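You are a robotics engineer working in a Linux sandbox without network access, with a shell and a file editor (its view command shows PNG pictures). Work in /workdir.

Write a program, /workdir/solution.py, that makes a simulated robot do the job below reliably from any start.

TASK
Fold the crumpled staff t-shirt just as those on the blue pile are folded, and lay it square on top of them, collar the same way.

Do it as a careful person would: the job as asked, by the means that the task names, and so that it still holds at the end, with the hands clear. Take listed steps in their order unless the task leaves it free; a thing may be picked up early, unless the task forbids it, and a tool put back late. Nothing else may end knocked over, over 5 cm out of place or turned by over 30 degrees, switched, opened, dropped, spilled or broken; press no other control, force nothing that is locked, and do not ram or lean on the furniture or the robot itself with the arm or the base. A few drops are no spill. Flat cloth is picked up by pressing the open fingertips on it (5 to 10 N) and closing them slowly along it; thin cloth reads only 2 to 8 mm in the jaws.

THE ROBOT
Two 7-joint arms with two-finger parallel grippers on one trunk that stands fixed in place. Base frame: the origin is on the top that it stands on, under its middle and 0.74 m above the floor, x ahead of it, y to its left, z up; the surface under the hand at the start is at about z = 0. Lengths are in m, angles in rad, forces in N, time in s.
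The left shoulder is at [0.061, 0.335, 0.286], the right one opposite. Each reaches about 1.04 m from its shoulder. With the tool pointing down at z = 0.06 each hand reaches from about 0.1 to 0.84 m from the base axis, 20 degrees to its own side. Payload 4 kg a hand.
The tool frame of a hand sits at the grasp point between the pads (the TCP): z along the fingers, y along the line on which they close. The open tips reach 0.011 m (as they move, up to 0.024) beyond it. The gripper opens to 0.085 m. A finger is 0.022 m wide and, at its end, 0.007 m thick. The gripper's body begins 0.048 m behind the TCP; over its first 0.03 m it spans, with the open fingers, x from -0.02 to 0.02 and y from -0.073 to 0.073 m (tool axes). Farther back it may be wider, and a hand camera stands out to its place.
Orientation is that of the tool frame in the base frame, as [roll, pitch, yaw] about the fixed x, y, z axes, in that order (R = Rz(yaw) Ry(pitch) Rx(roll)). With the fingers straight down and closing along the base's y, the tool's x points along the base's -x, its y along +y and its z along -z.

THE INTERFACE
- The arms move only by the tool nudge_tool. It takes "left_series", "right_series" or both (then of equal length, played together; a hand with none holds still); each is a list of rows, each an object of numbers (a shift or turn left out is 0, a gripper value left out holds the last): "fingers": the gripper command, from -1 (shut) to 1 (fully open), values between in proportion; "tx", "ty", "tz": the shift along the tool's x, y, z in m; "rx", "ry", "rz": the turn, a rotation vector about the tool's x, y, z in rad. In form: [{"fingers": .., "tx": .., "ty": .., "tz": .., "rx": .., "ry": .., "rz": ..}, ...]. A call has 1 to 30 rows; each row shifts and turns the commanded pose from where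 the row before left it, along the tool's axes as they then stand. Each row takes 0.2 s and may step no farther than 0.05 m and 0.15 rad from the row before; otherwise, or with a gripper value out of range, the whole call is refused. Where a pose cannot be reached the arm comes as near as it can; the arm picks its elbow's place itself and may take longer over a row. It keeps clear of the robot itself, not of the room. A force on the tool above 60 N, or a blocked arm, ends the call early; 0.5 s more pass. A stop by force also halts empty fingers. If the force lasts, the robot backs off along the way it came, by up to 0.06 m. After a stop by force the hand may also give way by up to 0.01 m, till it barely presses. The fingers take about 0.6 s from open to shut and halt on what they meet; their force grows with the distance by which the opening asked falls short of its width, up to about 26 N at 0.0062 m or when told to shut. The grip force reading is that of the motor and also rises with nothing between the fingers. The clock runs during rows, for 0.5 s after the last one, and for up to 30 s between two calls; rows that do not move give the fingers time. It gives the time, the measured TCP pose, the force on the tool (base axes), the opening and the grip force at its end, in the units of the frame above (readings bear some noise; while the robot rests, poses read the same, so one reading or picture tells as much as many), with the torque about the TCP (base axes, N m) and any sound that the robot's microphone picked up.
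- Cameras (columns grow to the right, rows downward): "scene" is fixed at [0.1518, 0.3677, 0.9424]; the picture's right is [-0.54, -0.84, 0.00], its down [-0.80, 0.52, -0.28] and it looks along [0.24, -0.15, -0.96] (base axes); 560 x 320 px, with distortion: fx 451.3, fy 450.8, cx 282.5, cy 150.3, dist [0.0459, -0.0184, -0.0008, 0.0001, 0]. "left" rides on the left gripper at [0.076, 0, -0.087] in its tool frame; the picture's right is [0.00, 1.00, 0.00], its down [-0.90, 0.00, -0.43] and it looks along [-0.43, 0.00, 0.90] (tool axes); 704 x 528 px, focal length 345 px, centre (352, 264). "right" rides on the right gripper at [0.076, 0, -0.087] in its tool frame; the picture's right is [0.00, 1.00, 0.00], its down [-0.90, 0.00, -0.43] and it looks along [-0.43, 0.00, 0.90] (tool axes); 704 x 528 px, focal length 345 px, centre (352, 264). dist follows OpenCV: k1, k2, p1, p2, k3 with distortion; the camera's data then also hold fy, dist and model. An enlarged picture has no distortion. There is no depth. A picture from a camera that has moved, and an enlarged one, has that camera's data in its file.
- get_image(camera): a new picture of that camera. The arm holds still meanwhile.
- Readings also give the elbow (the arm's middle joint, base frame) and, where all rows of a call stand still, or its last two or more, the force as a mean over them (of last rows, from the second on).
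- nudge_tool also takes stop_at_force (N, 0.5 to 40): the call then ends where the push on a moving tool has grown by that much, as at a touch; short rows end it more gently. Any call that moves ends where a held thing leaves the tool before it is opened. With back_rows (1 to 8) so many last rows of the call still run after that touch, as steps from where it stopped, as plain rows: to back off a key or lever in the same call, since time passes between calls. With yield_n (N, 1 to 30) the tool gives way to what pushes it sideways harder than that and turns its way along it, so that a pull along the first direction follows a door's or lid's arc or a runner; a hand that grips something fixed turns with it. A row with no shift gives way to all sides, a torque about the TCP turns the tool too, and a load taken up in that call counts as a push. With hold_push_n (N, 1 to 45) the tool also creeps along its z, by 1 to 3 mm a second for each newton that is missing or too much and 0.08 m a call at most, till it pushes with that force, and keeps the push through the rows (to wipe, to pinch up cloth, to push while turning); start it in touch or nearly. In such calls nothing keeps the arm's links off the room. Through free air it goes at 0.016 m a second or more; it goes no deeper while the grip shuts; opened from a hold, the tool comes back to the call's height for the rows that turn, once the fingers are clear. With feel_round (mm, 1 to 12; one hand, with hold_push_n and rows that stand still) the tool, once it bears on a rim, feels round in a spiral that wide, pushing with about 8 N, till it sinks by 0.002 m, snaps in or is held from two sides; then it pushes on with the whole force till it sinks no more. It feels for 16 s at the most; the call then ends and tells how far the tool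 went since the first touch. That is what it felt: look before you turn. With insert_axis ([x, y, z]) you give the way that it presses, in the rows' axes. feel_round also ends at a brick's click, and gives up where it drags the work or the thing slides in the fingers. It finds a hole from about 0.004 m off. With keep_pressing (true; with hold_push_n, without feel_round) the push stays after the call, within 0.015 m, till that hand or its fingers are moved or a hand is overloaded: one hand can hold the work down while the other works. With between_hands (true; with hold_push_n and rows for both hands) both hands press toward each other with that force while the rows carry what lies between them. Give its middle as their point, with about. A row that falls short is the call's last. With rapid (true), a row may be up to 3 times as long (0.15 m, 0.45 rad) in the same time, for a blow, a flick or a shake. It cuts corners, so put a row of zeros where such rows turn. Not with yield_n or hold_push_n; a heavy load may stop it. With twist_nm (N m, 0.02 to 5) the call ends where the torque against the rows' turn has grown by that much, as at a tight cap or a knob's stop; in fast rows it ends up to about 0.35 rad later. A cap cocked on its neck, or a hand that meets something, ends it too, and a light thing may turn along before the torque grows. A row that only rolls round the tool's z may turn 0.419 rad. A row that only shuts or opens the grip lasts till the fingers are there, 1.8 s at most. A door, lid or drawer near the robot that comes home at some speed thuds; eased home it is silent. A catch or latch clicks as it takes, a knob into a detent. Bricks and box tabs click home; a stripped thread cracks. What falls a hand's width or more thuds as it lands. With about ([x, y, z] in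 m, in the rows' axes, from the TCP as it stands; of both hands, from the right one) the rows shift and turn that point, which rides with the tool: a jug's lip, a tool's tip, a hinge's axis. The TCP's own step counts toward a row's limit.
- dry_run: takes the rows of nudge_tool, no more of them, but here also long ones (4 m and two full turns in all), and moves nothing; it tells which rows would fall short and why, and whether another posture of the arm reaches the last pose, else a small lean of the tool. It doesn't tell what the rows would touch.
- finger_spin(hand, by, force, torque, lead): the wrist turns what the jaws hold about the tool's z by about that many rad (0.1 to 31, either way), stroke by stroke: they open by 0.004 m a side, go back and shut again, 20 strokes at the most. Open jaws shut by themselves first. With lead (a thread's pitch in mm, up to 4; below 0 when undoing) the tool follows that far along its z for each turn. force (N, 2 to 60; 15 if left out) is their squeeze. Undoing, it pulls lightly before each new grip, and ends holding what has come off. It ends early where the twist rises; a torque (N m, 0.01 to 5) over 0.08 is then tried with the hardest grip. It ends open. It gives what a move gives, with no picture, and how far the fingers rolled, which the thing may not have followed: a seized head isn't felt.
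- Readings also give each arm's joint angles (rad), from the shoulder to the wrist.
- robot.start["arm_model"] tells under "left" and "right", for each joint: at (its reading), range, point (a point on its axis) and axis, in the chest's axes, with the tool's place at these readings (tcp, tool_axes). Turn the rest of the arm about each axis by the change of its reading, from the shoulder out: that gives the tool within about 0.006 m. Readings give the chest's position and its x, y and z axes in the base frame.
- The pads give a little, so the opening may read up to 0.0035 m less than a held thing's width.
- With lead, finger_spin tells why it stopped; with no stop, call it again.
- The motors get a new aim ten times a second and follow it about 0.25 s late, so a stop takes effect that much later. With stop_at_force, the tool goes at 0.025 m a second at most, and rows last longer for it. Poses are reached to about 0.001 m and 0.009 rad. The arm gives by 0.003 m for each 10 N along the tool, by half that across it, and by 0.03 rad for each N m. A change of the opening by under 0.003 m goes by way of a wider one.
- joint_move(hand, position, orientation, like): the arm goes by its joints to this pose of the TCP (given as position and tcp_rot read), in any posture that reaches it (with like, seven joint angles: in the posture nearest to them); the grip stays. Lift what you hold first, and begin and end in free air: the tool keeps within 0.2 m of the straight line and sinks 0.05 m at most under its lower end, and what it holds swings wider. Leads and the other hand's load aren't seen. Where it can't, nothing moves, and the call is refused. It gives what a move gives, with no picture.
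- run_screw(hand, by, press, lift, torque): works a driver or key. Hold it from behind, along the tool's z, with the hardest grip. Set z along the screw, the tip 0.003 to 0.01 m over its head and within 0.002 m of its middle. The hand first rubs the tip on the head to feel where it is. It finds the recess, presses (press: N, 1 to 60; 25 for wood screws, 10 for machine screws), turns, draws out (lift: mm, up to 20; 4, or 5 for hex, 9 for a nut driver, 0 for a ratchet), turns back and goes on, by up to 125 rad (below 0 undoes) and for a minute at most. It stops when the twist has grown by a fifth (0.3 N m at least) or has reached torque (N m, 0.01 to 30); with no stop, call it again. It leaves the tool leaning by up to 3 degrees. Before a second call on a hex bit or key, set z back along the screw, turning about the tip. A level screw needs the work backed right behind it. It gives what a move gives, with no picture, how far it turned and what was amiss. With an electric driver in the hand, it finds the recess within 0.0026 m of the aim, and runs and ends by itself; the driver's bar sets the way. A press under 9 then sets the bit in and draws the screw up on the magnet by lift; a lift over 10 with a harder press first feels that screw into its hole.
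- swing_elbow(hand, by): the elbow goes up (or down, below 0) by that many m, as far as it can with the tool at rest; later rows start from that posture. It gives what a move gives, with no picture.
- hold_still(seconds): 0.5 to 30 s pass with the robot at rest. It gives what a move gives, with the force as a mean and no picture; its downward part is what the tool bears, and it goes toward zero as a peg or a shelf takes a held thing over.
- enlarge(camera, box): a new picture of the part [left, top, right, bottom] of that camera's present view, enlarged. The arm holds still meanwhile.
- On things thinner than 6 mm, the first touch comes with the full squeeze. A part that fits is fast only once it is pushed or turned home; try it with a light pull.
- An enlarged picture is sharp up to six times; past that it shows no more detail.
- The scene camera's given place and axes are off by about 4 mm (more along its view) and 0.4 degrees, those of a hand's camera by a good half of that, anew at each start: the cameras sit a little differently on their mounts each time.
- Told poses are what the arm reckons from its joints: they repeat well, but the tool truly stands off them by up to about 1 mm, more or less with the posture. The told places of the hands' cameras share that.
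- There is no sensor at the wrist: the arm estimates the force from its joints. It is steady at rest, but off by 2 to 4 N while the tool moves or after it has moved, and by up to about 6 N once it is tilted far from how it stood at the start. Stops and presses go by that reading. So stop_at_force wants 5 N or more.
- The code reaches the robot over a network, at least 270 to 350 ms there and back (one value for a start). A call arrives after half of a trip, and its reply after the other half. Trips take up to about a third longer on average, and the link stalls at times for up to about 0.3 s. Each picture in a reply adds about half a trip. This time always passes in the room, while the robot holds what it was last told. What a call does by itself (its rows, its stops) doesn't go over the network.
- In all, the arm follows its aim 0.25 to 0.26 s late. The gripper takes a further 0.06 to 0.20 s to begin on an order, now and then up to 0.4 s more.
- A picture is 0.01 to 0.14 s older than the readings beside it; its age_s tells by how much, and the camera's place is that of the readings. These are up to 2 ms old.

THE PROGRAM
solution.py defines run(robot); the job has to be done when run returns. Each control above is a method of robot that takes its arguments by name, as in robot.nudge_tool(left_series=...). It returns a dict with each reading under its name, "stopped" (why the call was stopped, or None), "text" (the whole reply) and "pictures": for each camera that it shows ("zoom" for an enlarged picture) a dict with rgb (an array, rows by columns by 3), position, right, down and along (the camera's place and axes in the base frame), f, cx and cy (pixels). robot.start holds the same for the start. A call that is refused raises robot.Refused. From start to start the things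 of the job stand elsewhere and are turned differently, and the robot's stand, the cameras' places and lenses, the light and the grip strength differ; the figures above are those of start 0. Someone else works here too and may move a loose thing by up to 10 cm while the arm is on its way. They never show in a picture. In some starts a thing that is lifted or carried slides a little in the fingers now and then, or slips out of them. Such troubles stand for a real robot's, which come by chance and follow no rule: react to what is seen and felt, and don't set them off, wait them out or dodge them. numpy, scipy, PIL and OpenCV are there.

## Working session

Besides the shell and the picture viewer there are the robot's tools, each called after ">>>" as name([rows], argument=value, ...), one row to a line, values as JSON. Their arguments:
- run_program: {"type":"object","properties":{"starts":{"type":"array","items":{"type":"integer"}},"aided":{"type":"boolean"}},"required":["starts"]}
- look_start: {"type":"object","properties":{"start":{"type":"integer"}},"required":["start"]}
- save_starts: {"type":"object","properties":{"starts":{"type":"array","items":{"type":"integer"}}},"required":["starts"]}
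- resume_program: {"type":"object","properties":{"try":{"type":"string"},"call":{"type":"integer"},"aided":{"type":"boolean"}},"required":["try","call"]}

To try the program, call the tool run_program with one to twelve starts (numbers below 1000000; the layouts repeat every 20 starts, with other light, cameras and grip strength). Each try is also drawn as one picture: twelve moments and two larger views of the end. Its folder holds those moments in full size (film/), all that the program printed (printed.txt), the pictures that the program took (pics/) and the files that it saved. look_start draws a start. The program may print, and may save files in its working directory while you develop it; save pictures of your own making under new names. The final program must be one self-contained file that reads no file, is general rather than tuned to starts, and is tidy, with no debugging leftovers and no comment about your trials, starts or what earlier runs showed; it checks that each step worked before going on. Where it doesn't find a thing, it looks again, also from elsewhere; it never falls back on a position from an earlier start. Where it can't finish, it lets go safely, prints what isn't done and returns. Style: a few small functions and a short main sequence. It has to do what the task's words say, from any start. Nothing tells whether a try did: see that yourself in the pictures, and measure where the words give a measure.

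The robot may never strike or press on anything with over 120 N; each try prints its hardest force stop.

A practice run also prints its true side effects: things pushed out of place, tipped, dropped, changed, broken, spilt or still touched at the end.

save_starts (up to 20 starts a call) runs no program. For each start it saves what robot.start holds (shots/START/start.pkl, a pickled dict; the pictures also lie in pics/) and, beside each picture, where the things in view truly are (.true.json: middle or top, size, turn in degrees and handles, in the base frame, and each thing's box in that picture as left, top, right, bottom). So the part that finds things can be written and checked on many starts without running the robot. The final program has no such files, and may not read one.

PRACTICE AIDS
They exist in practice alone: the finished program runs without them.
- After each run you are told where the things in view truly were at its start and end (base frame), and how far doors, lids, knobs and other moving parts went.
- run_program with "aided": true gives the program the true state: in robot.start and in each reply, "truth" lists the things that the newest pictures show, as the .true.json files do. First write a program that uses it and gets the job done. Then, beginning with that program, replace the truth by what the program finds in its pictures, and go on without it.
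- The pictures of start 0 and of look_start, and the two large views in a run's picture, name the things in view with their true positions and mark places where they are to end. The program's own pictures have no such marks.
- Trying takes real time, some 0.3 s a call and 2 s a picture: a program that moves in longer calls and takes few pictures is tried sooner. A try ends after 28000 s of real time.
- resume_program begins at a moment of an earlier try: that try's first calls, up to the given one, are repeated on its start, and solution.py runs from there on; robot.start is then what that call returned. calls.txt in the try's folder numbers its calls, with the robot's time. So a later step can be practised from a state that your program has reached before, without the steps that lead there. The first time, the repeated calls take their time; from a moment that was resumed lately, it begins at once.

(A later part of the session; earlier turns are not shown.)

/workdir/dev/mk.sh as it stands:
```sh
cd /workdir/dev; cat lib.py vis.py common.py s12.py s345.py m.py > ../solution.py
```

```bash
cd /workdir/dev; cat vis.py common.py s12.py
```

```text
RES = 0.002
X_MAX, Y_MAX, ROWS, COLS = 0.72, 1.04, 420, 640

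def project(pic, points):
    d = points - pic['position']
    depth = np.maximum(d @ pic['along'], 1e-6)
    return np.stack([d @ pic['right'] / depth * pic['f'] + pic['cx'] - 0.5, d @ pic['down'] / depth * pic['f'] + pic['cy'] - 0.5], -1)

def to_table(pic, pixels, z):
    uv = (np.asarray(pixels, float) + 0.5 - [pic['cx'], pic['cy']]) / pic['f']
    rays = pic['along'] + uv[..., :1] * pic['right'] + uv[..., 1:] * pic['down']
    return (pic['position'] + rays * (z - pic['position'][2]) / np.minimum(rays[..., 2:], -1e-6))[..., :2]

def balanced(pic):
    rgb = cv2.GaussianBlur(pic['rgb'].astype(np.float32), (0, 0), 0.8) + 1
    top, low = rgb.max(2), rgb.min(2)
    pale = (top - low < 0.3 * top) & (top > np.percentile(top, 50)) & (top < 250)
    return rgb / np.median(rgb[pale], axis=0)

def blue_mask(pic):
    r, g, b = np.moveaxis(balanced(pic), 2, 0)
    total = r + g + b + 0.05
    mask = ((b - r) / total > 0.14) & ((b - g) / total > 0.25 * (b - r) / total)
    return cv2.morphologyEx(mask.astype(np.uint8), cv2.MORPH_OPEN, np.ones((2, 2), np.uint8))

def resample(line, step=0.002):
    closed = np.vstack([line, line[:1]])
    s = np.r_[0, np.cumsum(np.linalg.norm(np.diff(closed, axis=0), axis=1))]
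    t = np.arange(0, s[-1], step)
    return np.stack([np.interp(t, s, closed[:, k]) for k in (0, 1)], 1)

def cross(a, b):
    return a[..., 0] * b[..., 1] - a[..., 1] * b[..., 0]

def area(outline):
    return cross(outline, np.roll(outline, -1, 0)).sum() / 2

def unit(v):
    return v / np.linalg.norm(v, axis=-1, keepdims=True)

def outlines(pic, z):
    found = []
    for c in cv2.findContours(blue_mask(pic), cv2.RETR_EXTERNAL, cv2.CHAIN_APPROX_NONE)[0]:
        if cv2.contourArea(c) > 1500:
            line = to_table(pic, gaussian_filter1d(c[:, 0].astype(float), 1.0, axis=0, mode='wrap'), z)
            if np.abs(line).max() < 2:
                found.append(resample(line if area(line) > 0 else line[::-1]))
    return found

def turning(outline, span):
    back, ahead = outline - np.roll(outline, span, 0), np.roll(outline, -span, 0) - outline
    return np.degrees(np.arctan2(cross(back, ahead), (back * ahead).sum(1)))

def corners(outline, span=7, least=35):
    turn = turning(outline, span)
    return np.flatnonzero((turn > least) & (turn == maximum_filter1d(turn, 2 * span + 1, mode='wrap')))

def necklines(outline):
    found, n, sharp = [], len(outline), corners(outline)
    turn = turning(outline, 7)
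    for i in sharp:
        for j in sharp:
            arc = outline[np.arange(i, i + (j - i) % n + 1) % n]
            chord = np.linalg.norm(arc[-1] - arc[0])
            if not (0.11 < chord < 0.19 and len(arc) < 110):
                continue
            along = (arc[-1] - arc[0]) / chord
            t, depth = (arc - arc[0]) @ along / chord, cross(along, arc - arc[0])
            bow = np.clip(4 * t * (1 - t), 0, None) ** 0.8
            sag = bow @ depth / (bow @ bow)
            misfit = np.sqrt(np.mean((depth - sag * bow) ** 2))
            cost = ((chord - 0.152) / 0.015) ** 2 + ((sag - 0.023) / 0.008) ** 2 + (misfit / 0.002) ** 2
            cost += sum((max(0, 70 - turn[k]) / 20) ** 2 for k in (i, j))
            found.append((cost, i, j, chord, sag, misfit, turn[i], turn[j]))
    return sorted(found)

def turned(a):
    return np.array([[np.cos(rad(a)), -np.sin(rad(a))], [np.sin(rad(a)), np.cos(rad(a))]])

def ink_map(pic, z, centre, heading, half):
    """How much print lies at each point of a square grid on the plane z, with rows along `heading`."""
    blue = blue_mask(pic)
    cloth = np.zeros_like(blue)
    cv2.drawContours(cloth, cv2.findContours(blue, cv2.RETR_EXTERNAL, cv2.CHAIN_APPROX_NONE)[0], -1, 1, -1)
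    r, g, b = np.moveaxis(balanced(pic), 2, 0)
    plain = np.median((r / b)[blue > 0])
    ink = np.clip((r / b - plain - 0.12) / (0.75 - plain), 0, 1) * cv2.erode(cloth, np.ones((7, 7), np.uint8)) * (r > 1.3 * np.median(r[blue > 0]))
    ticks = np.arange(-round(half / RES), round(half / RES) + 1) * RES
    grid = np.stack(np.meshgrid(ticks, ticks, indexing='ij'), -1) @ turned(heading).T + centre
    uv = project(pic, np.dstack([grid, np.full(grid.shape[:2], z)])).astype(np.float32)
    return cv2.GaussianBlur(cv2.remap(ink.astype(np.float32), uv[..., 0], uv[..., 1], cv2.INTER_LINEAR), (0, 0), 2.0)

def find_print(pic, z, pattern, centre, half=0.35):
    """Place and heading of the chest print near `centre`, and how well it matches."""
    ink = ink_map(pic, z, centre, 0, half)
    mid = (len(pattern) - 1) / 2
    def match(a):
        M = cv2.getRotationMatrix2D((mid, mid), float(a), 1)
        score = cv2.matchTemplate(ink, cv2.warpAffine(pattern, M, pattern.shape), cv2.TM_CCORR)
        at = np.unravel_index(score.argmax(), score.shape)
        return score[at], a, at
    best = max(match(a) for a in range(-180, 180, 6))
    score, a, at = max(match(best[1] + d) for d in np.arange(-4, 4.1, 0.5))
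    patch = ink[at[0]:at[0] + len(pattern), at[1]:at[1] + len(pattern)]
    return centre + (np.array(at) + mid - (len(ink) - 1) / 2) * RES, a, score / (np.linalg.norm(patch) * np.linalg.norm(pattern) + 1e-6)
from scipy.ndimage import gaussian_filter1d, maximum_filter1d
BOTH = ('left', 'right')
def P3(p, z): return np.array([p[0], p[1], z], float)
def ang(v): return float(np.degrees(np.arctan2(v[1], v[0])))
def vec(a): return np.array([np.cos(rad(a)), np.sin(rad(a))])
def near(a, ref, period=180): return (a - ref + period / 2) % period - period / 2 + ref
def fake(A): return type(A.robot).__name__ == 'Mock'

def touch_z(R):
    return 0.0235 * -R[2, 2] + 0.011 * abs(R[2, 0]) + 0.003

SHOULDER = dict(left=np.array([0.061, 0.335, 0.286]), right=np.array([0.061, -0.335, 0.286]))
WALLS = np.array([0.645, 0.945])
def upright(h, p, cam, least=0):
    for tilt in range(least, 55, 2):
        R = tool(cam, tilt); tcp = P3(p, 0.03)
        if ((tcp + R @ [0.076, 0, -0.087])[:2] < WALLS - 0.036).all() and np.linalg.norm(tcp - 0.31 * R[:, 2] - SHOULDER[h]) < 0.715: break
    return R

def pinch(A, opening=0.0, floor=0.0, force=7, **goals):
    at = {h: (P3(p, floor + touch_z(R) - 0.002) - 0.006 * R[:, 2], R) for h, (p, R) in goals.items()}
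    A.via(**{h: [(p + [0, 0, 0.06], R), (p, R)] for h, (p, R) in at.items()}, g=opening); rep(A, 'near', goals)
    A.fingers(goals, [opening] * 3 + list(np.linspace(opening, -1, 4)[1:]), hold_push_n=force); rep(A, 'pinch', goals)

def shirt_outline(A, pic, z=0.005):
    os = [o for o in outlines(pic, z) if o.mean(0)[1] < 0.7]
    return max(os, key=area)

def walk(o, k, way, reach, stop=45):
    """Index on the outline `reach` from k, or the first sharp corner before that."""
    turn = turning(o, 6)
    for n in range(1, len(o)):
        m = (k + way * n) % len(o)
        if n > 12 and turn[m] > stop and turn[m] >= turn[(m + way) % len(o)]: break
        if np.linalg.norm(o[m] - o[k]) >= reach: break
    return m

def inward(o, k, span=8):
    t = unit(o[(k + span) % len(o)] - o[k - span]); return np.array([-t[1], t[0]])

def view(A, name, right=None):
    goals = dict(left=[(A.p['left'] + [0, 0, .06], A.R['left']), ((0.48, 0.32, 0.46), tool(0, 3), 1)])
    if right is not None: goals['right'] = [(A.p['right'] + [0, 0, .06], A.R['right']), right]
    A.via(**goals); rep(A, name)
    pic = A.snap('left', name); truth(A)
    return pic

def pattern(A):
    A.via(left=[((0.42, 0.55, 0.35), tool(90)), ((0.31, 0.79, 0.32), tool(0, 8))], right=[((0.42, -0.04, 0.32), tool(105)), PARK]); rep(A, 'pile')
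    pic = A.snap('left', 'pile')
    if fake(A): return None
    return ink_map(pic, 0.039, np.array([.158, .805]), 1.0, 0.1)
PARK = ((0.46, -0.08, 0.3), tool(35, 0))
def s1(A, V):
    A.jump('right', *PARK); A.jump('left', (0.48, 0.42, 0.44), tool(0, 3)); rep(A, 'ready')
    pic = A.snap('left', 'v0')
    if fake(A): p, a = np.array([.575, .465]), 15
    else:
        o = shirt_outline(A, pic, 0.012); c, i, j, *_ = necklines(o)[0]; log('neck', c, o[i], o[j])
        k = walk(o, i, -1, 0.07); a = ang(o[i] - o[j]) + 26; p = o[k] + turned(a) @ V.get('tip', [-0.022, -0.008])
        log('tip', o[k], p, a)
    R0 = upright('left', p, a, 16); pinch(A, left=(p, R0))
    R = upright('left', (0.55, 0), a - 50, 10); x = V.get('x1', 0.55)
    A.via(left=[(P3(p - [.012, .012], 0.08), R0), ((x, 0.05, 0.06), R), ((x, 0.03, touch_z(R) + .006), R)], step=0.035); rep(A, 'drag')
    A.fingers(['left'], [-0.2])

def s2(A, V):
    pic = view(A, 'v1')
    if fake(A): pl, pr, al, ar = np.array([.53, .37]), np.array([.55, .03]), 25, -30
    else:
        o = shirt_outline(A, pic); c, i, j, *_ = necklines(o)[0]; log('neck', c, o[i], o[j])
        if c > 15: return print('bad neck')
        kr, kl = walk(o, i, -1, 0.10, 60), walk(o, j, 1, V.get('seam', 0.16), 80)
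        pr = o[kr] + 0.022 * inward(o, kr); pl = o[kl] + 0.017 * inward(o, kl)
        al = near(ang(-inward(o, kl, 12)), 20); ar = np.clip(near(ang(o[kr] - o[i]) + 90, -30), -50, 0)
        log('grips', pl, pr, al, ar)
    pinch(A, left=(pl, upright('left', pl, al)), right=(pr, upright('right', pr, ar)))
    D = np.linalg.norm(pl - pr) - V.get('slack', 0.015)
    def both(r, a, z, tl, tr, dz=0.03):
        r = np.array(r)
        return (P3(r + vec(a + 90) * D, z), tool(min(a, 40), tl)), (P3(r, z + dz), tool(a, tr))
    def path(ways, **kw):
        W = [both(*w) for w in ways]; A.via(left=[w[0] for w in W], right=[w[1] for w in W], **kw)
    path([(pr - [0.02, 0], 5, 0.12, 15, 15, 0.01), ((0.52, 0.15), 15, 0.4, 25, 45), ((0.55, 0.25), 25, 0.68, 40, 85), ((0.585, 0.35), 42, 0.68, 38, 90)]); rep(A, 'hang')
    if not fake(A) and min(A.last['left_opening'], A.last['right_opening']) < 0.0008: return print('lost in s2')
    path([((0.585, 0.35), 45, 0.64, 32, 88), ((0.55, 0.14), 58, 0.40, 0, 50), ((0.575, 0.26), 58, 0.24, -5, 45, 0.02),
          ((0.573, 0.075), 74, 0.05, 0, 28, 0.0), ((0.572, 0.06), 74, 0.036, 0, 28, 0.0)], step=0.04); rep(A, 'laid')
    A.via(**{h: [(A.p[h], A.R[h], -0.1), (A.p[h] + P3(-0.03 * vec(72), 0.005), A.R[h], -0.1)] for h in BOTH})
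    return True
```

```bash
cd /workdir/dev; cat s345.py m.py; cat mock.py; cat sh.py
```

```text
def s3(A, V, pat):
    pic = view(A, 'v2', PARK)
    if fake(A): ps, ph, a_s, a_h = np.array([.32, .07]), np.array([.42, .5]), 70, 60
    else:
        o = shirt_outline(A, pic); c, a, q = find_print(pic, 0.012, pat, o.mean(0), 0.28); log('print', c, a, q)
        guess = c + turned(a) @ [0.19, -0.06]
        turn = turning(o, 7); ks = corners(o, 7, 25)
        i = min(ks, key=lambda k: np.linalg.norm(o[k] - guess) / 0.02 - min(turn[k], 90) / 30)
        k = walk(o, i, -1, V.get('u', 0.072), 90); down = turned(V.get('slope', 22)) @ -unit(turned(90) @ (o[k] - o[i]))
        down = unit(down + vec(a + 180))
        ps = o[k] + 0.02 * down; a_s = ang(down)
        m = np.argmax(o @ vec(a - 140)); k = walk(o, m, -1, V.get('hem', 0.095), 90)
        ph = o[k] + 0.022 * inward(o, k); a_h = ang(-inward(o, k, 12)); log('s3', o[i], ps, a_s, o[m], ph, a_h)
        if q < 0.7 or ph[0] > 0.57 or ph[1] - ps[1] < 0.2: return print('bad s3')
    A.jump('right', *PARK)
    pinch(A, left=(ph, tool(near(a_h, 60))), right=(ps, tool(near(a_s, 70))))
    y0 = V.get('y0', 0.02)
    def both(x, z, tl, tr, to, L): return ((x, y0 + L, z), tool(90, tl, 0)), ((x, y0, z), tool(90, tr, to))
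    def path(ways, **kw):
        W = [both(*w) for w in ways]; A.via(left=[w[0] for w in W], right=[w[1] for w in W], **kw)
    A.shift([0, 0, 0.06], BOTH); rep(A, 'lift3')
    path([(0.42, 0.3, 15, 20, 40, 0.55), (0.42, 0.57, 32, 45, 40, V.get('L', 0.63))]); rep(A, 'hang3')
    L = V.get('L', 0.63)
    if not fake(A) and min(A.last['left_opening'], A.last['right_opening']) < 0.0008: return print('lost in s3')
    zt = V.get('zt', 0.286); xn = V.get('xn', 0.32); dr = V.get('dr', 0.02)
    W = [both(*w) for w in [(xn + 0.045, zt + 0.24, 28, 40, 40, L), (xn + 0.27, zt, 35, 35, 20, L), (xn + 0.02, 0.075, 25, 25, 0, L), (xn, 0.065, 25, 25, 0, L)]]
    A.via(left=[w[0] for w in W], right=[(np.array(w[1][0]) + d, w[1][1]) for w, d in zip(W, ([dr, 0, dr], [dr, 0, dr], [0, 0, -0.02], [0, 0, -0.02]))], step=0.035); rep(A, 'laid3')
    A.via(**{h: [(A.p[h], A.R[h], -0.4), (A.p[h] + [-0.02, 0, 0.03], A.R[h], -0.4)] for h in BOTH})
    return True

def s4(A, V, pat, pic):
    if fake(A): y, xa, xb = V.get('y0', 0.02) + 0.36, V.get('xn', 0.32) - 0.012, V.get('xn', 0.32) + 0.27
    else:
        o = shirt_outline(A, pic, 0.012)
        y = o[:, 1].min() + V.get('s', 0.375); xs = o[abs(o[:, 1] - y) < 0.03, 0]; xa, xb = xs.min(), xs.max(); log('strip', y, xa, xb)
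        if not 0.23 < xb - xa < 0.34: return print('bad s4')
    e = V.get('e', 0.025); D = xb - xa - 2 * e; tl = 20 + max(0, xb - e - 0.56) * 400; xr = xa + e
    A.jump('right', *PARK); A.jump('left', (0.48, 0.40, 0.35), tool(0, 10))
    pinch(A, floor=0.004, left=((xb - e, y), tool(0, tl)), right=((xr, y), upright('right', (xr, y), 30, 10)))
    def both(r, a, z):
        lean = np.interp(r[1], [0.28, 0.40, 0.56], [15, 22, 50])
        return (P3(np.array(r) + D * vec(a), z), tool(a, tl + 3 - min(a, 40) * 0.25, a - np.interp(r[1], [0.1, 0.4], [30, 0]))), (P3(r, z), tool(max(a, 15), lean, 75 + 0.6 * a))
    def path(ways, **kw):
        W = [both(*w) for w in ways]; A.via(left=[w[0] for w in W], right=[w[1] for w in W], **kw)
    ye = V.get('ye', 0.55); h = V.get('h', 0.2); b = V.get('b', 0.25); z = 0.025 + h
    path([((xr, y - 0.03), 0, 0.07), ((xr, y - min(b, 0.8 * h)), 0, V.get('zb', z)), ((xr, y - b - 0.001), 0, V.get('zb', z))], step=0.035); rep(A, 'back')
    path([((xr, 0.28), 0, z), ((xr, V.get('yd', 0.38)), 0, z), ((xr, ye), 0, 0.085)], step=0.035); rep(A, 'rolled')
    A.snap('scene', 'rolled'); truth(A)
    a = V.get('a', 42)
    path([((xr - 0.06, ye), 12, 0.085), ((0.228, ye), min(a, 36), 0.085), ((0.225, ye), a, 0.085)], step=0.025); rep(A, 'turned')
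    A.via(right=[(A.p['right'], A.R['right'], -0.4), (A.p['right'] - 0.05 * A.R['right'][:, 2] + [0, 0, 0.02], A.R['right'], -0.3),
                 ((0.35, 0.42, 0.15), tool(60, 35, 90), 1), ((0.36, 0.36, 0.32), tool(100, 52, 95), 1)]); rep(A, 'free4')
    A.snap('right', 'mid'); truth(A)
    goal = np.array([0.009 + 0.018, 0.945 - e - 0.012]); p0 = A.p['left'][:2].copy(); side = turned(-90) @ unit(goal - p0) * V.get('bow', 0)
    for n, f in enumerate((0.33, 0.66, 1.0)):
        A.go(left=(P3(p0 + f * (goal - p0) + side * (f < 1), 0.085), tool(a + (90 - a) * f, 15 + 31 * f * f, a + (100 - a) * f)), step=0.025); rep(A, 'dragged', ['left'])
        A.snap('right', f'd{n}'); truth(A)
    A.via(left=[(A.p['left'], A.R['left'], -0.5), (A.p['left'] - 0.05 * A.R['left'][:, 2] + [0, 0, 0.02], A.R['left'], -0.3), ((0.08, 0.82, 0.2), tool(80, 5), 1), ((0.31, 0.79, 0.32), tool(0, 8))],
          right=[((0.44, 0.2, 0.3), tool(70, 30)), ((0.45, 0.1, 0.3), tool(50, 20)), PARK, PARK]); rep(A, 'end')
    pic = A.snap('left', 'v4'); truth(A)
    if not fake(A) and pat is not None: log('print', *find_print(pic, 0.065, pat, np.array([.2, .75])))
    return True
VARS = [dict(), dict(h=0.17, b=0.3, seam=0.19), dict(h=0.24, b=0.2, seam=0.13), dict(a=70, tip=[-0.028, -0.012]), dict(a=88, dr=0.01, seam=0.19), dict(h=0.22, zb=0.11, b=0.37, a=60),
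        dict(bow=-0.02, dr=0.03, tip=[-0.018, -0.004]), dict(h=0.27, b=0.15, yd=0.36, x1=0.53), dict(a=88, h=0.22, zb=0.13, b=0.33, e=0.035, seam=0.14), dict(h=0.2, b=0.33, yd=0.34, e=0.035, L=0.61),
        dict(a=70, h=0.22, b=0.28, zt=0.296, slack=0.005), dict(h=0.14, b=0.35, seam=0.18, slack=0.025)]
def run(robot):
    A = Arms(robot); V = VARS[variant(robot)]; log(V)
    pat = pattern(A); s1(A, V)
    s2(A, V) and s3(A, V, pat) and s4(A, V, pat, view(A, 'v3', PARK))
"""Kinematic stand-in for the robot: checks rows, reach and clearances."""
import sys, pickle, numpy as np, os, copy
sys.path.insert(0, '/workdir/dev')
from scipy.spatial.transform import Rotation as Rot
import kin
def seg(a, b, n=8): return a + np.linspace(0, 1, n)[:, None] * (b - a)
def spheres(h, q):
    P, R, pts, _ = kin.fk(h, q)
    out = [(seg(pts[0] * [1, 1, 0], pts[1], 6), .05, 'base'), (seg(pts[1], pts[3]), .052, 'upper'), (seg(pts[3], pts[5]), .045, 'fore'),
           (seg(pts[5], P - R[:, 2] * .09), .042, 'wrist'), ((P + R @ [.076, 0, -.087])[None], .025, 'cam'), ((P + R @ [.06, 0, -.16])[None], .035, 'vis'),
           ((P + R @ [-.045, 0, -.11])[None], .022, 'plug'), (seg(P - R[:, 2] * .06, P - R[:, 2] * .03, 2), .02, 'finger')]
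    return out
BOXES = dict(mast=((-.08, -.04, 0), (.05, .04, .35)), pole=((-.02, -.02, 0), (.02, .02, 1.5)), bottle=((.19, -.095, 0), (.24, -.045, .12)), rack=((.18, -.3, 0), (.25, -.14, .12)),
             envelopes=((-.02, -.17, 0), (.12, -.06, .25)), shelf=((-1, .7, .42), (-.03, .95, .46)), pile=((0.01, .655, 0), (.38, .945, .04)), tray=((.275, -.36, 0), (.455, -.005, .025)))
UP = float(os.environ.get("UP", 0.07))
class Refused(Exception): pass
class Mock:
    Refused = Refused; fake = True
    def __init__(s, start=0):
        s.start = pickle.load(open(f'/workdir/shots/{start}/start.pkl', 'rb'))
        s.q = {h: np.array(s.start[h + '_joint angles']) for h in ('left', 'right')}
        s.g = dict(left=1., right=1.); s.t = 0; s.calls = 0; s.verbose = False
    def reply(s, text=''):
        r = dict(stopped=None, text=text, t=round(s.t, 1), pictures={})
        for h in s.q:
            P, R, pts, _ = kin.fk(h, s.q[h])
            r[h + '_position'] = P.round(4).tolist(); r[h + '_tcp_rot'] = Rot.from_matrix(R).as_euler('xyz').round(4).tolist()
            r[h + '_force'] = [0, 0, 0]; r[h + '_opening'] = max(0.004, (s.g[h] + 1) * 0.0425); r[h + '_grip_force'] = 0
            r[h + '_joint angles'] = s.q[h].round(2).tolist(); r[h + '_elbow'] = pts[3].round(3).tolist()
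        return r
    def check(s, warn):
        S = {h: spheres(h, s.q[h]) for h in s.q}
        for h in S:
            for p, r, name in S[h]:
                for k, d in (('wallx', .645 - p[:, 0].max() - r), ('wally', .945 - p[:, 1].max() - r), ('table', p[:, 2].min() - r if name not in ('base', 'finger') else 1)):
                    if d < 0.01: warn[f'{h} {name} {k}'] = min(warn.get(f'{h} {name} {k}', 1), round(d, 3))
        for h in S:
            for p, r, name in S[h]:
                for k, (lo, hi) in BOXES.items():
                    d = np.linalg.norm(np.maximum(0, np.maximum(np.array(lo) - p, p - np.array(hi))), axis=1).min() - r
                    if d < 0.01 and name != 'base': warn[f'{h} {name} {k}'] = min(warn.get(f'{h} {name} {k}', 1), round(d, 3))
            own = {n: (p, r) for p, r, n in S[h]}
            for a in ('wrist', 'cam', 'vis', 'finger'):
                for b in ('base', 'upper'):
                    d = np.linalg.norm(own[a][0][:, None] - own[b][0][None], axis=2).min() - own[a][1] - own[b][1]
                    if d < 0.02: warn[f'{h} {a}-{b}'] = min(warn.get(f'{h} {a}-{b}', 1), round(d, 3))
            lim = np.array(kin.M[h]['range'])[:, 1]
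            for j in range(7):
                if abs(s.q[h][j]) > lim[j] - 0.06: warn[f'{h} j{j + 1}'] = round(s.q[h][j], 2)
            if s.q[h][3] < 0.3: warn[f'{h} straight'] = round(s.q[h][3], 2)
        for p, r, n in S['left']:
            for p2, r2, n2 in S['right']:
                d = np.linalg.norm(p[:, None] - p2[None], axis=2).min() - r - r2
                if d < 0.02: warn[f'L{n}-R{n2}'] = min(warn.get(f'L{n}-R{n2}', 1), round(d, 3))
    def solve(s, h, p, R):
        q = s.q[h].copy(); lim = np.array(kin.M[h]['range'])
        m = 0.3; push = np.clip(lim[:, 0] + m - q, 0, None) - np.clip(q - lim[:, 1] + m, 0, None)
        P, Q, pts, axs = kin.fk(h, q); J = np.vstack([np.cross(axs, P - pts).T, axs.T]); n = np.linalg.svd(J)[2][-1]
        up = np.r_[np.cross(axs[:3], pts[3] - pts[:3])[:, 2], np.zeros(4)]
        q = q + n * np.clip(n @ (0.3 * push + UP * up), -.1, .1)
        return kin.ik(h, p, R, q)
    def nudge_tool(s, left_series=None, right_series=None, rapid=False, **kw):
        ser = {h: v for h, v in (('left', left_series), ('right', right_series)) if v}
        n = len(next(iter(ser.values()))); assert all(len(v) == n for v in ser.values()) and 1 <= n <= 30, n
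        pose = {h: kin.fk(h, s.q[h])[:2] for h in ser}; warn = {}; s.calls += 1
        for i in range(n):
            for h in ser:
                row = ser[h][i]; p, R = pose[h]
                t = np.array([row.get(k, 0) for k in ('tx', 'ty', 'tz')]); w = np.array([row.get(k, 0) for k in ('rx', 'ry', 'rz')])
                k = 3 if rapid else 1
                if np.linalg.norm(t) > .05 * k or (np.linalg.norm(w) > .15 * k and not (np.linalg.norm(w[:2]) < 1e-6 and abs(w[2]) < .419)): raise Refused(f'row too long {h} {i} {t} {w}')
                if 'fingers' in row: assert -1 <= row['fingers'] <= 1; s.g[h] = row['fingers']
                pose[h] = p, R = p + R @ t, R @ Rot.from_rotvec(w).as_matrix()
                s.q[h], e = s.solve(h, p, R)
                if e > .003: warn[f'{h} SHORT'] = max(warn.get(f'{h} SHORT', 0), round(e, 3))
            s.check(warn)
        s.t += n * .2 + .85
        if warn: print('   WARN call', s.calls, {k: float(v) for k, v in warn.items()})
        return s.reply()
    def joint_move(s, hand, position, orientation, like=None):
        R = Rot.from_euler('xyz', orientation).as_matrix(); best = None; ref = np.array(like if like is not None else s.q[hand])
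        for k in range(20):
            q, e = kin.ik(hand, np.array(position), R, ref + (k > 0) * np.random.randn(7) * .7)
            if e < .002 and (best is None or np.abs(q - ref).sum() < np.abs(best - ref).sum()): best = q
        if best is None: raise Refused('joint_move')
        s.q[hand] = best; s.t += 3; s.calls += 1
        return s.reply()
    def hold_still(s, seconds): s.t += seconds; s.calls += 1; return s.reply()
    def swing_elbow(s, hand, by):
        s.calls += 1; s.t += 2; p, R, pts, _ = kin.fk(hand, s.q[hand]); z0 = pts[3, 2]
        for _ in range(60):
            P, Q, pts, axs = kin.fk(hand, s.q[hand]); n = np.linalg.svd(np.vstack([np.cross(axs, P - pts).T, axs.T]))[2][-1]
            slope = n @ np.r_[np.cross(axs[:3], pts[3] - pts[:3])[:, 2], np.zeros(4)]
            if abs(slope) < 0.003 or abs(pts[3, 2] - z0) > abs(by): break
            s.q[hand], _ = kin.ik(hand, p, R, s.q[hand] + n * 0.05 * np.sign(slope * by))
        return s.reply()
    def get_image(s, camera):
        r = s.reply(); r['pictures'] = {camera: s.start['pictures'][camera]}; s.t += .5; s.calls += 1; return r
if __name__ == '__main__':
    os.makedirs('/tmp/mock', exist_ok=True); os.chdir('/tmp/mock')
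    import warnings; warnings.simplefilter('ignore')
    src = open('/workdir/solution.py').read()
    for st in sys.argv[1:]:
        print('=== start', st); ns = {}; exec(src, ns); m = Mock(int(st)); ns['run'](m); print('sim time', round(m.t))
"""sh.py RUN TAG[,TAG] [starts] : ortho views of saved pictures"""
from viz import *
import glob, os, re
run, tags = sys.argv[1], sys.argv[2].split(',')
dirs = sorted(glob.glob(f'/workdir/runs/{run}_*'), key=lambda d: int(re.findall(r'start(\d+)', d)[0]))
if len(sys.argv) > 3 and sys.argv[3] != 'all': dirs = [d for d in dirs if re.findall(r'start(\d+)', d)[0] in sys.argv[3].split(',')]
res = float(os.environ.get('RES', 0.002)); cols = int(os.environ.get('COLS', 4)); ims = []
for d in dirs:
    for t in tags:
        f = glob.glob(f'{d}/p_{t}_*.pkl')
        if not f: continue
        p = load(f[0])
        im = p['rgb'][..., ::-1].copy() if os.environ.get('RAW') else ortho(p, z=float(os.environ.get('Z', 0.005)), xr=eval(os.environ.get('XR', '(0.08,0.68)')), yr=eval(os.environ.get('YR', '(-0.1,0.8)')), res=res)
        cv2.putText(im, d.split('start')[-1] + ' ' + t, (30, 32), 0, .6, (255, 0, 255), 2); ims.append(im)
cv2.imwrite('o.png', sheet(ims, cols, float(os.environ.get('SC', 1))))
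```

```bash
cd /workdir/dev; sed -i 's/tool(max(a, 15), lean, 75 + 0.6 \* a))/tool(max(a, 15), lean, min(75 + 0.6 * a, 92)))/' s345.py; sh mk.sh; python3 mock.py 1 4 5 6 9 11
```

```text
=== start 1
sim time 113
=== start 4
sim time 113
=== start 5
sim time 113
=== start 6
   WARN call 33 {'Lfore-Rfore': 0.019}
sim time 114
=== start 9
   WARN call 32 {'Lplug-Rcam': 0.017}
   WARN call 33 {'Lplug-Rcam': 0.016}
sim time 114
=== start 11
   WARN call 15 {'left j4': 2.47}
sim time 114
```

>>> run_program(starts=[1,2,3,4,5,6,7,8,9,10,11,12], aided=true)

```text
start 1: the program ran to its end; ended at 138 s after 45 calls; force stops 0; side effects: none; picture: runs/011_start1/film.png
truly, at the start (base frame, m): crumpled staff t-shirt middle [0.264, 0.473, 0.021], its own corners (two of the hem, then the upper outer ends) [[0.158, 0.571, 0.002], [0.144, 0.439, 0.001], [0.151, 0.586, 0.025], [0.352, 0.479, 0.027]], the middle of its top edge [0.474, 0.565, 0.002], 27% lying open
truly, at the end (base frame, m): crumpled staff t-shirt middle [0.166, 0.782, 0.05], its own corners (two of the hem, then the upper outer ends) [[0.287, 0.832, 0.045], [0.287, 0.67, 0.041], [0.235, 0.831, 0.063], [0.232, 0.755, 0.05]], the middle of its top edge [0.362, 0.781, 0.041], 31% lying open; folded staff t-shirt middle [0.194, 0.802, 0.029], turned -89.0 degrees; folded staff t-shirt middle [0.201, 0.794, 0.009], turned -91.0 degrees

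start 2: the program ran to its end; ended at 66 s after 18 calls; force stops 0; side effects: none; picture: runs/011_start2/film.png
truly, at the start (base frame, m): crumpled staff t-shirt middle [0.243, 0.455, 0.021], its own corners (two of the hem, then the upper outer ends) [[0.15, 0.565, 0.002], [0.12, 0.436, 0.001], [0.145, 0.581, 0.025], [0.331, 0.449, 0.027]], the middle of its top edge [0.462, 0.52, 0.002], 27% lying open
truly, at the end (base frame, m): crumpled staff t-shirt middle [0.479, 0.181, 0.023], its own corners (two of the hem, then the upper outer ends) [[0.495, 0.231, 0.001], [0.462, 0.423, 0.022], [0.251, 0.221, 0.001], [0.523, 0.167, 0.042]], the middle of its top edge [0.496, 0.166, 0.06], 30% lying open
bad s3

start 3: the program ran to its end; ended at 140 s after 45 calls; force stops 0; side effects: none; picture: runs/011_start3/film.png
truly, at the start (base frame, m): crumpled staff t-shirt middle [0.255, 0.477, 0.021], its own corners (two of the hem, then the upper outer ends) [[0.152, 0.579, 0.002], [0.134, 0.447, 0.001], [0.146, 0.594, 0.025], [0.343, 0.48, 0.027]], the middle of its top edge [0.467, 0.563, 0.002], 26% lying open; folded staff t-shirt middle [0.195, 0.802, 0.029], turned -89.0 degrees
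truly, at the end (base frame, m): crumpled staff t-shirt middle [0.165, 0.778, 0.051], its own corners (two of the hem, then the upper outer ends) [[0.243, 0.841, 0.052], [0.217, 0.77, 0.043], [0.254, 0.605, 0.006], [0.241, 0.801, 0.043]], the middle of its top edge [0.372, 0.781, 0.049], 31% lying open; folded staff t-shirt middle [0.193, 0.803, 0.029], turned -88.0 degrees; folded staff t-shirt middle [0.201, 0.795, 0.009], turned -91.0 degrees

start 4: the program ran to its end; ended at 80 s after 23 calls; force stops 0; side effects: staff tee is still touched; picture: runs/011_start4/film.png
truly, at the start (base frame, m): crumpled staff t-shirt middle [0.251, 0.463, 0.021], its own corners (two of the hem, then the upper outer ends) [[0.157, 0.573, 0.002], [0.128, 0.443, 0.001], [0.152, 0.588, 0.025], [0.339, 0.459, 0.027]], the middle of its top edge [0.469, 0.531, 0.002], 27% lying open; folded staff t-shirt middle [0.195, 0.802, 0.029], turned -89.0 degrees; folded staff t-shirt middle [0.201, 0.794, 0.009], turned -91.0 degrees
truly, at the end (base frame, m): crumpled staff t-shirt middle [0.453, 0.393, 0.058], its own corners (two of the hem, then the upper outer ends) [[0.391, 0.673, 0.005], [0.413, 0.598, 0.227], [0.334, 0.22, 0.001], [0.454, 0.318, 0.001]], the middle of its top edge [0.435, 0.255, 0.015], 28% lying open; folded staff t-shirt middle [0.195, 0.802, 0.029], turned -89.0 degrees
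lost in s3

start 5: the program ran to its end; ended at 91 s after 27 calls; force stops 0; side effects: none; picture: runs/011_start5/film.png
truly, at the start (base frame, m): crumpled staff t-shirt middle [0.285, 0.465, 0.021], its own corners (two of the hem, then the upper outer ends) [[0.192, 0.576, 0.002], [0.162, 0.446, 0.001], [0.187, 0.591, 0.025], [0.373, 0.459, 0.027]], the middle of its top edge [0.504, 0.529, 0.002], 27% lying open
truly, at the end (base frame, m): crumpled staff t-shirt middle [0.394, 0.093, 0.037], its own corners (two of the hem, then the upper outer ends) [[0.405, 0.42, 0.002], [0.352, 0.088, 0.001], [0.412, 0.035, 0.111], [0.462, 0.174, 0.001]], the middle of its top edge [0.433, -0.046, 0.028], 20% lying open
bad s4

start 6: the program ran to its end; ended at 79 s after 23 calls; force stops 0; side effects: staff tee is still touched; picture: runs/011_start6/film.png
truly, at the start (base frame, m): crumpled staff t-shirt middle [0.237, 0.468, 0.021], its own corners (two of the hem, then the upper outer ends) [[0.136, 0.572, 0.002], [0.116, 0.44, 0.001], [0.13, 0.587, 0.025], [0.325, 0.469, 0.027]], the middle of its top edge [0.451, 0.549, 0.002], 27% lying open
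truly, at the end (base frame, m): crumpled staff t-shirt middle [0.45, 0.447, 0.077], its own corners (two of the hem, then the upper outer ends) [[0.384, 0.646, 0.033], [0.405, 0.601, 0.311], [0.297, 0.331, 0.004], [0.481, 0.356, 0.001]], the middle of its top edge [0.455, 0.218, 0.002], 26% lying open
lost in s3

start 7: the program ran to its end; ended at 64 s after 18 calls; force stops 0; side effects: none; picture: runs/011_start7/film.png
truly, at the start (base frame, m): crumpled staff t-shirt middle [0.231, 0.472, 0.021], its own corners (two of the hem, then the upper outer ends) [[0.129, 0.575, 0.002], [0.11, 0.443, 0.001], [0.123, 0.589, 0.025], [0.319, 0.473, 0.027]], the middle of its top edge [0.444, 0.554, 0.002], 27% lying open; folded staff t-shirt middle [0.195, 0.802, 0.029], turned -89.0 degrees; folded staff t-shirt middle [0.201, 0.794, 0.009], turned -91.0 degrees
truly, at the end (base frame, m): crumpled staff t-shirt middle [0.455, 0.19, 0.018], its own corners (two of the hem, then the upper outer ends) [[0.534, 0.293, 0.004], [0.414, 0.466, 0.002], [0.307, 0.254, 0.038], [0.522, 0.142, 0.042]], the middle of its top edge [0.482, 0.144, 0.036], 34% lying open
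bad s3

start 8: the program ran to its end; ended at 63 s after 18 calls; force stops 0; side effects: none; picture: runs/011_start8/film.png
truly, at the start (base frame, m): crumpled staff t-shirt middle [0.29, 0.446, 0.021], its own corners (two of the hem, then the upper outer ends) [[0.204, 0.563, 0.002], [0.166, 0.435, 0.001], [0.2, 0.578, 0.025], [0.377, 0.435, 0.027]], the middle of its top edge [0.513, 0.497, 0.002], 27% lying open; folded staff t-shirt middle [0.195, 0.802, 0.029], turned -89.0 degrees
truly, at the end (base frame, m): crumpled staff t-shirt middle [0.451, 0.171, 0.02], its own corners (two of the hem, then the upper outer ends) [[0.525, 0.271, 0.002], [0.426, 0.443, 0.02], [0.306, 0.248, 0.037], [0.469, 0.136, 0.01]], the middle of its top edge [0.474, 0.142, 0.058], 30% lying open
bad s3

start 9: the program ran to its end; ended at 144 s after 45 calls; force stops 0; side effects: none; picture: runs/011_start9/film.png
truly, at the start (base frame, m): crumpled staff t-shirt middle [0.3, 0.448, 0.021], its own corners (two of the hem, then the upper outer ends) [[0.204, 0.557, 0.002], [0.177, 0.426, 0.001], [0.199, 0.572, 0.025], [0.388, 0.444, 0.027]], the middle of its top edge [0.517, 0.518, 0.002], 26% lying open; folded staff t-shirt middle [0.195, 0.802, 0.029], turned -89.0 degrees; folded staff t-shirt middle [0.201, 0.794, 0.009], turned -91.0 degrees
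truly, at the end (base frame, m): crumpled staff t-shirt middle [0.158, 0.758, 0.047], its own corners (two of the hem, then the upper outer ends) [[0.338, 0.801, 0.041], [0.203, 0.681, 0.048], [0.25, 0.588, 0.001], [0.174, 0.732, 0.044]], the middle of its top edge [0.363, 0.844, 0.057], 31% lying open; folded staff t-shirt middle [0.195, 0.802, 0.029], turned -89.0 degrees; folded staff t-shirt middle [0.201, 0.794, 0.009], turned -91.0 degrees

start 10: the program ran to its end; ended at 80 s after 23 calls; force stops 0; side effects: staff tee is still touched; picture: runs/011_start10/film.png
truly, at the start (base frame, m): crumpled staff t-shirt middle [0.279, 0.462, 0.021], its own corners (two of the hem, then the upper outer ends) [[0.176, 0.563, 0.002], [0.158, 0.432, 0.001], [0.169, 0.578, 0.025], [0.367, 0.465, 0.027]], the middle of its top edge [0.491, 0.548, 0.002], 27% lying open
truly, at the end (base frame, m): crumpled staff t-shirt middle [0.434, 0.095, 0.136], its own corners (two of the hem, then the upper outer ends) [[0.423, 0.39, 0.003], [0.373, 0.189, 0.002], [0.381, 0.062, 0.372], [0.472, 0.076, 0.007]], the middle of its top edge [0.418, -0.024, 0.158], 15% lying open
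lost in s3

start 11: the program ran to its end; ended at 61 s after 18 calls; force stops 0; side effects: none; picture: runs/011_start11/film.png
truly, at the start (base frame, m): crumpled staff t-shirt middle [0.265, 0.445, 0.021], its own corners (two of the hem, then the upper outer ends) [[0.173, 0.557, 0.002], [0.141, 0.428, 0.001], [0.168, 0.572, 0.025], [0.353, 0.439, 0.027]], the middle of its top edge [0.485, 0.508, 0.002], 26% lying open; folded staff t-shirt middle [0.195, 0.802, 0.029], turned -89.0 degrees; folded staff t-shirt middle [0.201, 0.794, 0.009], turned -91.0 degrees
truly, at the end (base frame, m): crumpled staff t-shirt middle [0.453, 0.186, 0.02], its own corners (two of the hem, then the upper outer ends) [[0.526, 0.276, 0.006], [0.431, 0.441, 0.014], [0.288, 0.256, 0.048], [0.516, 0.156, 0.038]], the middle of its top edge [0.467, 0.152, 0.042], 32% lying open
bad s3

start 12: the program ran to its end; ended at 64 s after 18 calls; force stops 0; side effects: none; picture: runs/011_start12/film.png
truly, at the start (base frame, m): crumpled staff t-shirt middle [0.269, 0.48, 0.021], its own corners (two of the hem, then the upper outer ends) [[0.168, 0.584, 0.002], [0.148, 0.453, 0.001], [0.162, 0.599, 0.025], [0.357, 0.481, 0.027]], the middle of its top edge [0.483, 0.561, 0.002], 27% lying open
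truly, at the end (base frame, m): crumpled staff t-shirt middle [0.467, 0.17, 0.023], its own corners (two of the hem, then the upper outer ends) [[0.522, 0.274, 0.003], [0.454, 0.416, 0.012], [0.257, 0.213, 0.001], [0.49, 0.148, 0.045]], the middle of its top edge [0.5, 0.159, 0.07], 28% lying open
bad s3
```

```bash
cd /workdir/dev; RES=0.002 COLS=4 python3 sh.py 011 v1; cp o.png o1.png; RES=0.002 COLS=4 python3 sh.py 011 v2; grep -h -E "neck|grips|tip |print|s3|strip|stopped" ../runs/011_start{1,2,3,4,5,6,7,8,9,10,11,12}/log.txt | grep -v truth | cut -c1-200
```

```text
neck 1.043969539727064 [0.55433997 0.55370805] [0.40353095 0.61009124]
tip [0.58196025 0.51177611] [0.56082841 0.50170409] 5.500663895310282
neck 0.45364214740056114 [0.60344313 0.0649766 ] [0.61281007 0.21620851]
grips [0.53763889 0.35818302] [0.55990915 0.0355774 ] 22.024360692699858 -35.27019997491969
print [0.45990126 0.20116529] -116.5 0.8656738
s3 [0.37975422 0.02085003] [0.33370465 0.08754088] 66.82229656519125 [0.33034526 0.55705131] [0.40887771 0.50022444] 61.6414357431968
strip 0.3461741904548878 0.3042879564803446 0.5945878642087534
print [0.156 0.786] 2.5 0.93948454
neck 0.7720722834949865 [0.54002337 0.50474577] [0.39694993 0.57567802]
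tip [0.5624899  0.45683081] [0.54043855 0.44897346] -0.37106893422433984
neck 9.451398788858917 [0.57533871 0.03577949] [0.58827538 0.20465129]
grips [0.49485612 0.36761623] [0.48946787 0.07196827] 34.20134636647896 -50.0
print [0.52016603 0.19974544] 57.0 0.853629
s3 [0.5869408  0.33968089] [0.5871594  0.25463698] -134.79101080204214 [0.56028715 0.02239703] [0.49023185 0.09974907] -114.97231690864872
neck 0.43346996050743447 [0.54189445 0.54713356] [0.39631139 0.606971  ]
tip [0.56838437 0.50475604] [0.54693933 0.49536932] 3.6563928300453554
neck 2.5209681425279364 [0.58547691 0.04264989] [0.59331374 0.19213359]
grips [0.53097307 0.30682283] [0.54933028 0.02215838] 21.764338380782533 -35.06914518987574
print [0.48490512 0.18044346] -126.5 0.9218348
s3 [0.2881918  0.10972577] [0.26506429 0.18967531] 52.191850149008296 [0.3652194  0.50847556] [0.45070307 0.46853634] 67.7794850138608
strip 0.39944619071370874 0.32600101523840136 0.5852007607692542
print [0.12  0.818] 0.0 0.89428306
neck 0.8168002557996812 [0.54464322 0.50966758] [0.40383661 0.57846857]
tip [0.56894337 0.46449112] [0.54093478 0.4525112 ] -0.04108159644436071
neck 0.39170684017614793 [0.61537364 0.07202381] [0.61540224 0.22163954]
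grips [0.53416594 0.36070603] [0.53396269 0.04878927] 28.128387155628545 -50.0
print [0.47953416 0.17961373] -121.0 0.9560985
s3 [0.26388529 0.122405  ] [0.26113593 0.20819743] 46.98562345738293 [0.39941027 0.48406762] [0.47396301 0.42433883] 58.98493517319318
stopped stopped in row 11 (right hand): the held thing left the tool; the commanded pose is now the measured one
    ! stopped in row 11 (right hand): the held thing left the tool; the commanded pose is now the measured one
neck 0.32231017755859015 [0.58314234 0.51046348] [0.44507451 0.5822764 ]
tip [0.6057438 0.4646132] [0.58354449 0.45718416] -1.4801953113151356
neck 1.3090890942549145 [0.59322179 0.05544536] [0.60679482 0.20285696]
grips [0.53078215 0.37794414] [0.50485683 0.06880046] 23.940568893465183 -50.0
print [0.47765833 0.16720065] -111.5 0.7245702
s3 [0.26167078 0.10871515] [0.26321123 0.19567052] 49.75977692677039 [0.39575666 0.44915409] [0.47744461 0.40893643] 58.253073918260526
stopped stopped in row 5 (left hand): the held thing left the tool; the commanded pose is now the measured one
    ! stopped in row 5 (left hand): the held thing left the tool; the commanded pose is now the measured one
strip 0.26486230916914144 0.30677135380102444 0.45899879740135174
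neck 1.266493141211819 [0.5263286  0.53310709] [0.37858773 0.59401227]
tip [0.55256872 0.48808027] [0.53111387 0.478716  ] 3.5964235432863134
neck 0.2942315054237823 [0.60555047 0.06848797] [0.61072685 0.22185536]
grips [0.52894342 0.36037287] [0.51950617 0.05796413] 27.500598970411346 -50.0
print [0.47241505 0.16448607] -125.0 0.85690475
s3 [0.29011784 0.08270452] [0.26610563 0.1625777 ] 53.20330566059167 [0.40702586 0.47115332] [0.48043035 0.41011117] 57.61119268505175
stopped stopped in row 11 (right hand): the held thing left the tool; the commanded pose is now the measured one
    ! stopped in row 11 (right hand): the held thing left the tool; the commanded pose is now the measured one
neck 0.7815462397073758 [0.52123177 0.5381566 ] [0.3740011  0.59905767]
tip [0.54800113 0.49401094] [0.53028137 0.48891091] 3.5278643942860164
neck 0.24999294123620613 [0.59918011 0.06642869] [0.60366612 0.21697588]
grips [0.52452933 0.3573452 ] [0.51553994 0.05369927] 24.93068780484022 -50.0
print [0.47229578 0.16061646] 58.5 0.7119792
s3 [0.60224487 0.23806961] [0.56206791 0.15912911] -149.02277456136983 [0.5708769  0.00465263] [0.49329846 0.05659273] -123.05720984829492
neck 0.6826263280487472 [0.58410911 0.46679068] [0.45067261 0.54472545]
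tip [0.60425411 0.41824046] [0.5817176  0.41190757] -4.287441558003447
neck 0.24176003753786296 [0.57598207 0.05214945] [0.5964245  0.20326328]
grips [0.52600686 0.34848055] [0.4865852 0.0638893] 21.870241899938236 -50.0
print [0.40351477 0.16003429] -136.5 0.5359511
s3 [0.28709097 0.07659801] [0.27391244 0.15904085] 43.71735170249805 [0.42270403 0.43685823] [0.49339558 0.37123264] 55.94573797159754
neck 0.3714337966916417 [0.59189704 0.498481  ] [0.45365957 0.56571661]
tip [0.61700853 0.45219615] [0.5950173  0.44417206] 0.06274853046866369
neck 1.244698001395085 [0.5906934  0.05638095] [0.59961042 0.20342111]
grips [0.53958058 0.33211067] [0.55043926 0.03357524] 18.109193530989458 -36.93988297368891
print [0.49792201 0.20367139] -115.0 0.9562011
s3 [0.29682391 0.10906713] [0.28244689 0.19273623] 54.077765276087035 [0.37451613 0.51242937] [0.45965007 0.4698549 ] 67.36484059593786
strip 0.38755413950757134 0.30216156395169375 0.5705154010972143
print [0.144 0.858] 3.0 0.92563814
neck 0.6254794184030992 [0.56616178 0.53214073] [0.42016557 0.59116037]
tip [0.59265308 0.48866884] [0.57126286 0.47915788] 3.9887526294778404
neck 0.6752543714308294 [0.60719906 0.06629592] [0.61023437 0.21285173]
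grips [0.5313668  0.35080972] [0.51893119 0.06478118] 29.096199728275053 -50.0
print [0.4659811  0.12766692] -121.5 0.85549563
s3 [0.30396583 0.05877925] [0.27003833 0.13344005] 59.027902962020086 [0.43943729 0.45343324] [0.50943672 0.38878182] 54.28658497337042
stopped stopped in row 12 (left hand): the held thing left the tool; the commanded pose is now the measured one
    ! stopped in row 12 (left hand): the held thing left the tool; the commanded pose is now the measured one
neck 1.1066657659371566 [0.56110108 0.48214389] [0.42144855 0.55323622]
tip [0.58402065 0.43510684] [0.56188716 0.42748393] -0.9790878896442656
neck 0.33134468490297997 [0.60277774 0.05357365] [0.61252103 0.20650865]
grips [0.53406778 0.34717494] [0.51175624 0.0577673 ] 24.726156668781428 -50.0
print [0.47426836 0.17704093] 60.0 0.8465077
s3 [0.5821473  0.18270437] [0.58511179 0.09688209] -132.4762350551567 [0.54696901 0.00722252] [0.47345091 0.07265367] -119.48165403564195
neck 0.3896867504981063 [0.55911996 0.5475469 ] [0.41363236 0.61141951]
tip [0.58588998 0.50263793] [0.56422835 0.49376248] 2.2973532251255335
neck 8.619214531655015 [0.57533832 0.0286987 ] [0.59590421 0.1950333 ]
grips [0.52169174 0.35982169] [0.49042569 0.06843933] 21.236683028076868 -50.0
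print [0.49872319 0.16154949] 49.5 0.5760829
s3 [0.58433008 0.24052017] [0.55574406 0.15896104] -148.82683934042277 [0.54539111 0.00346701] [0.47995115 0.07566233] -125.72474378607342
```

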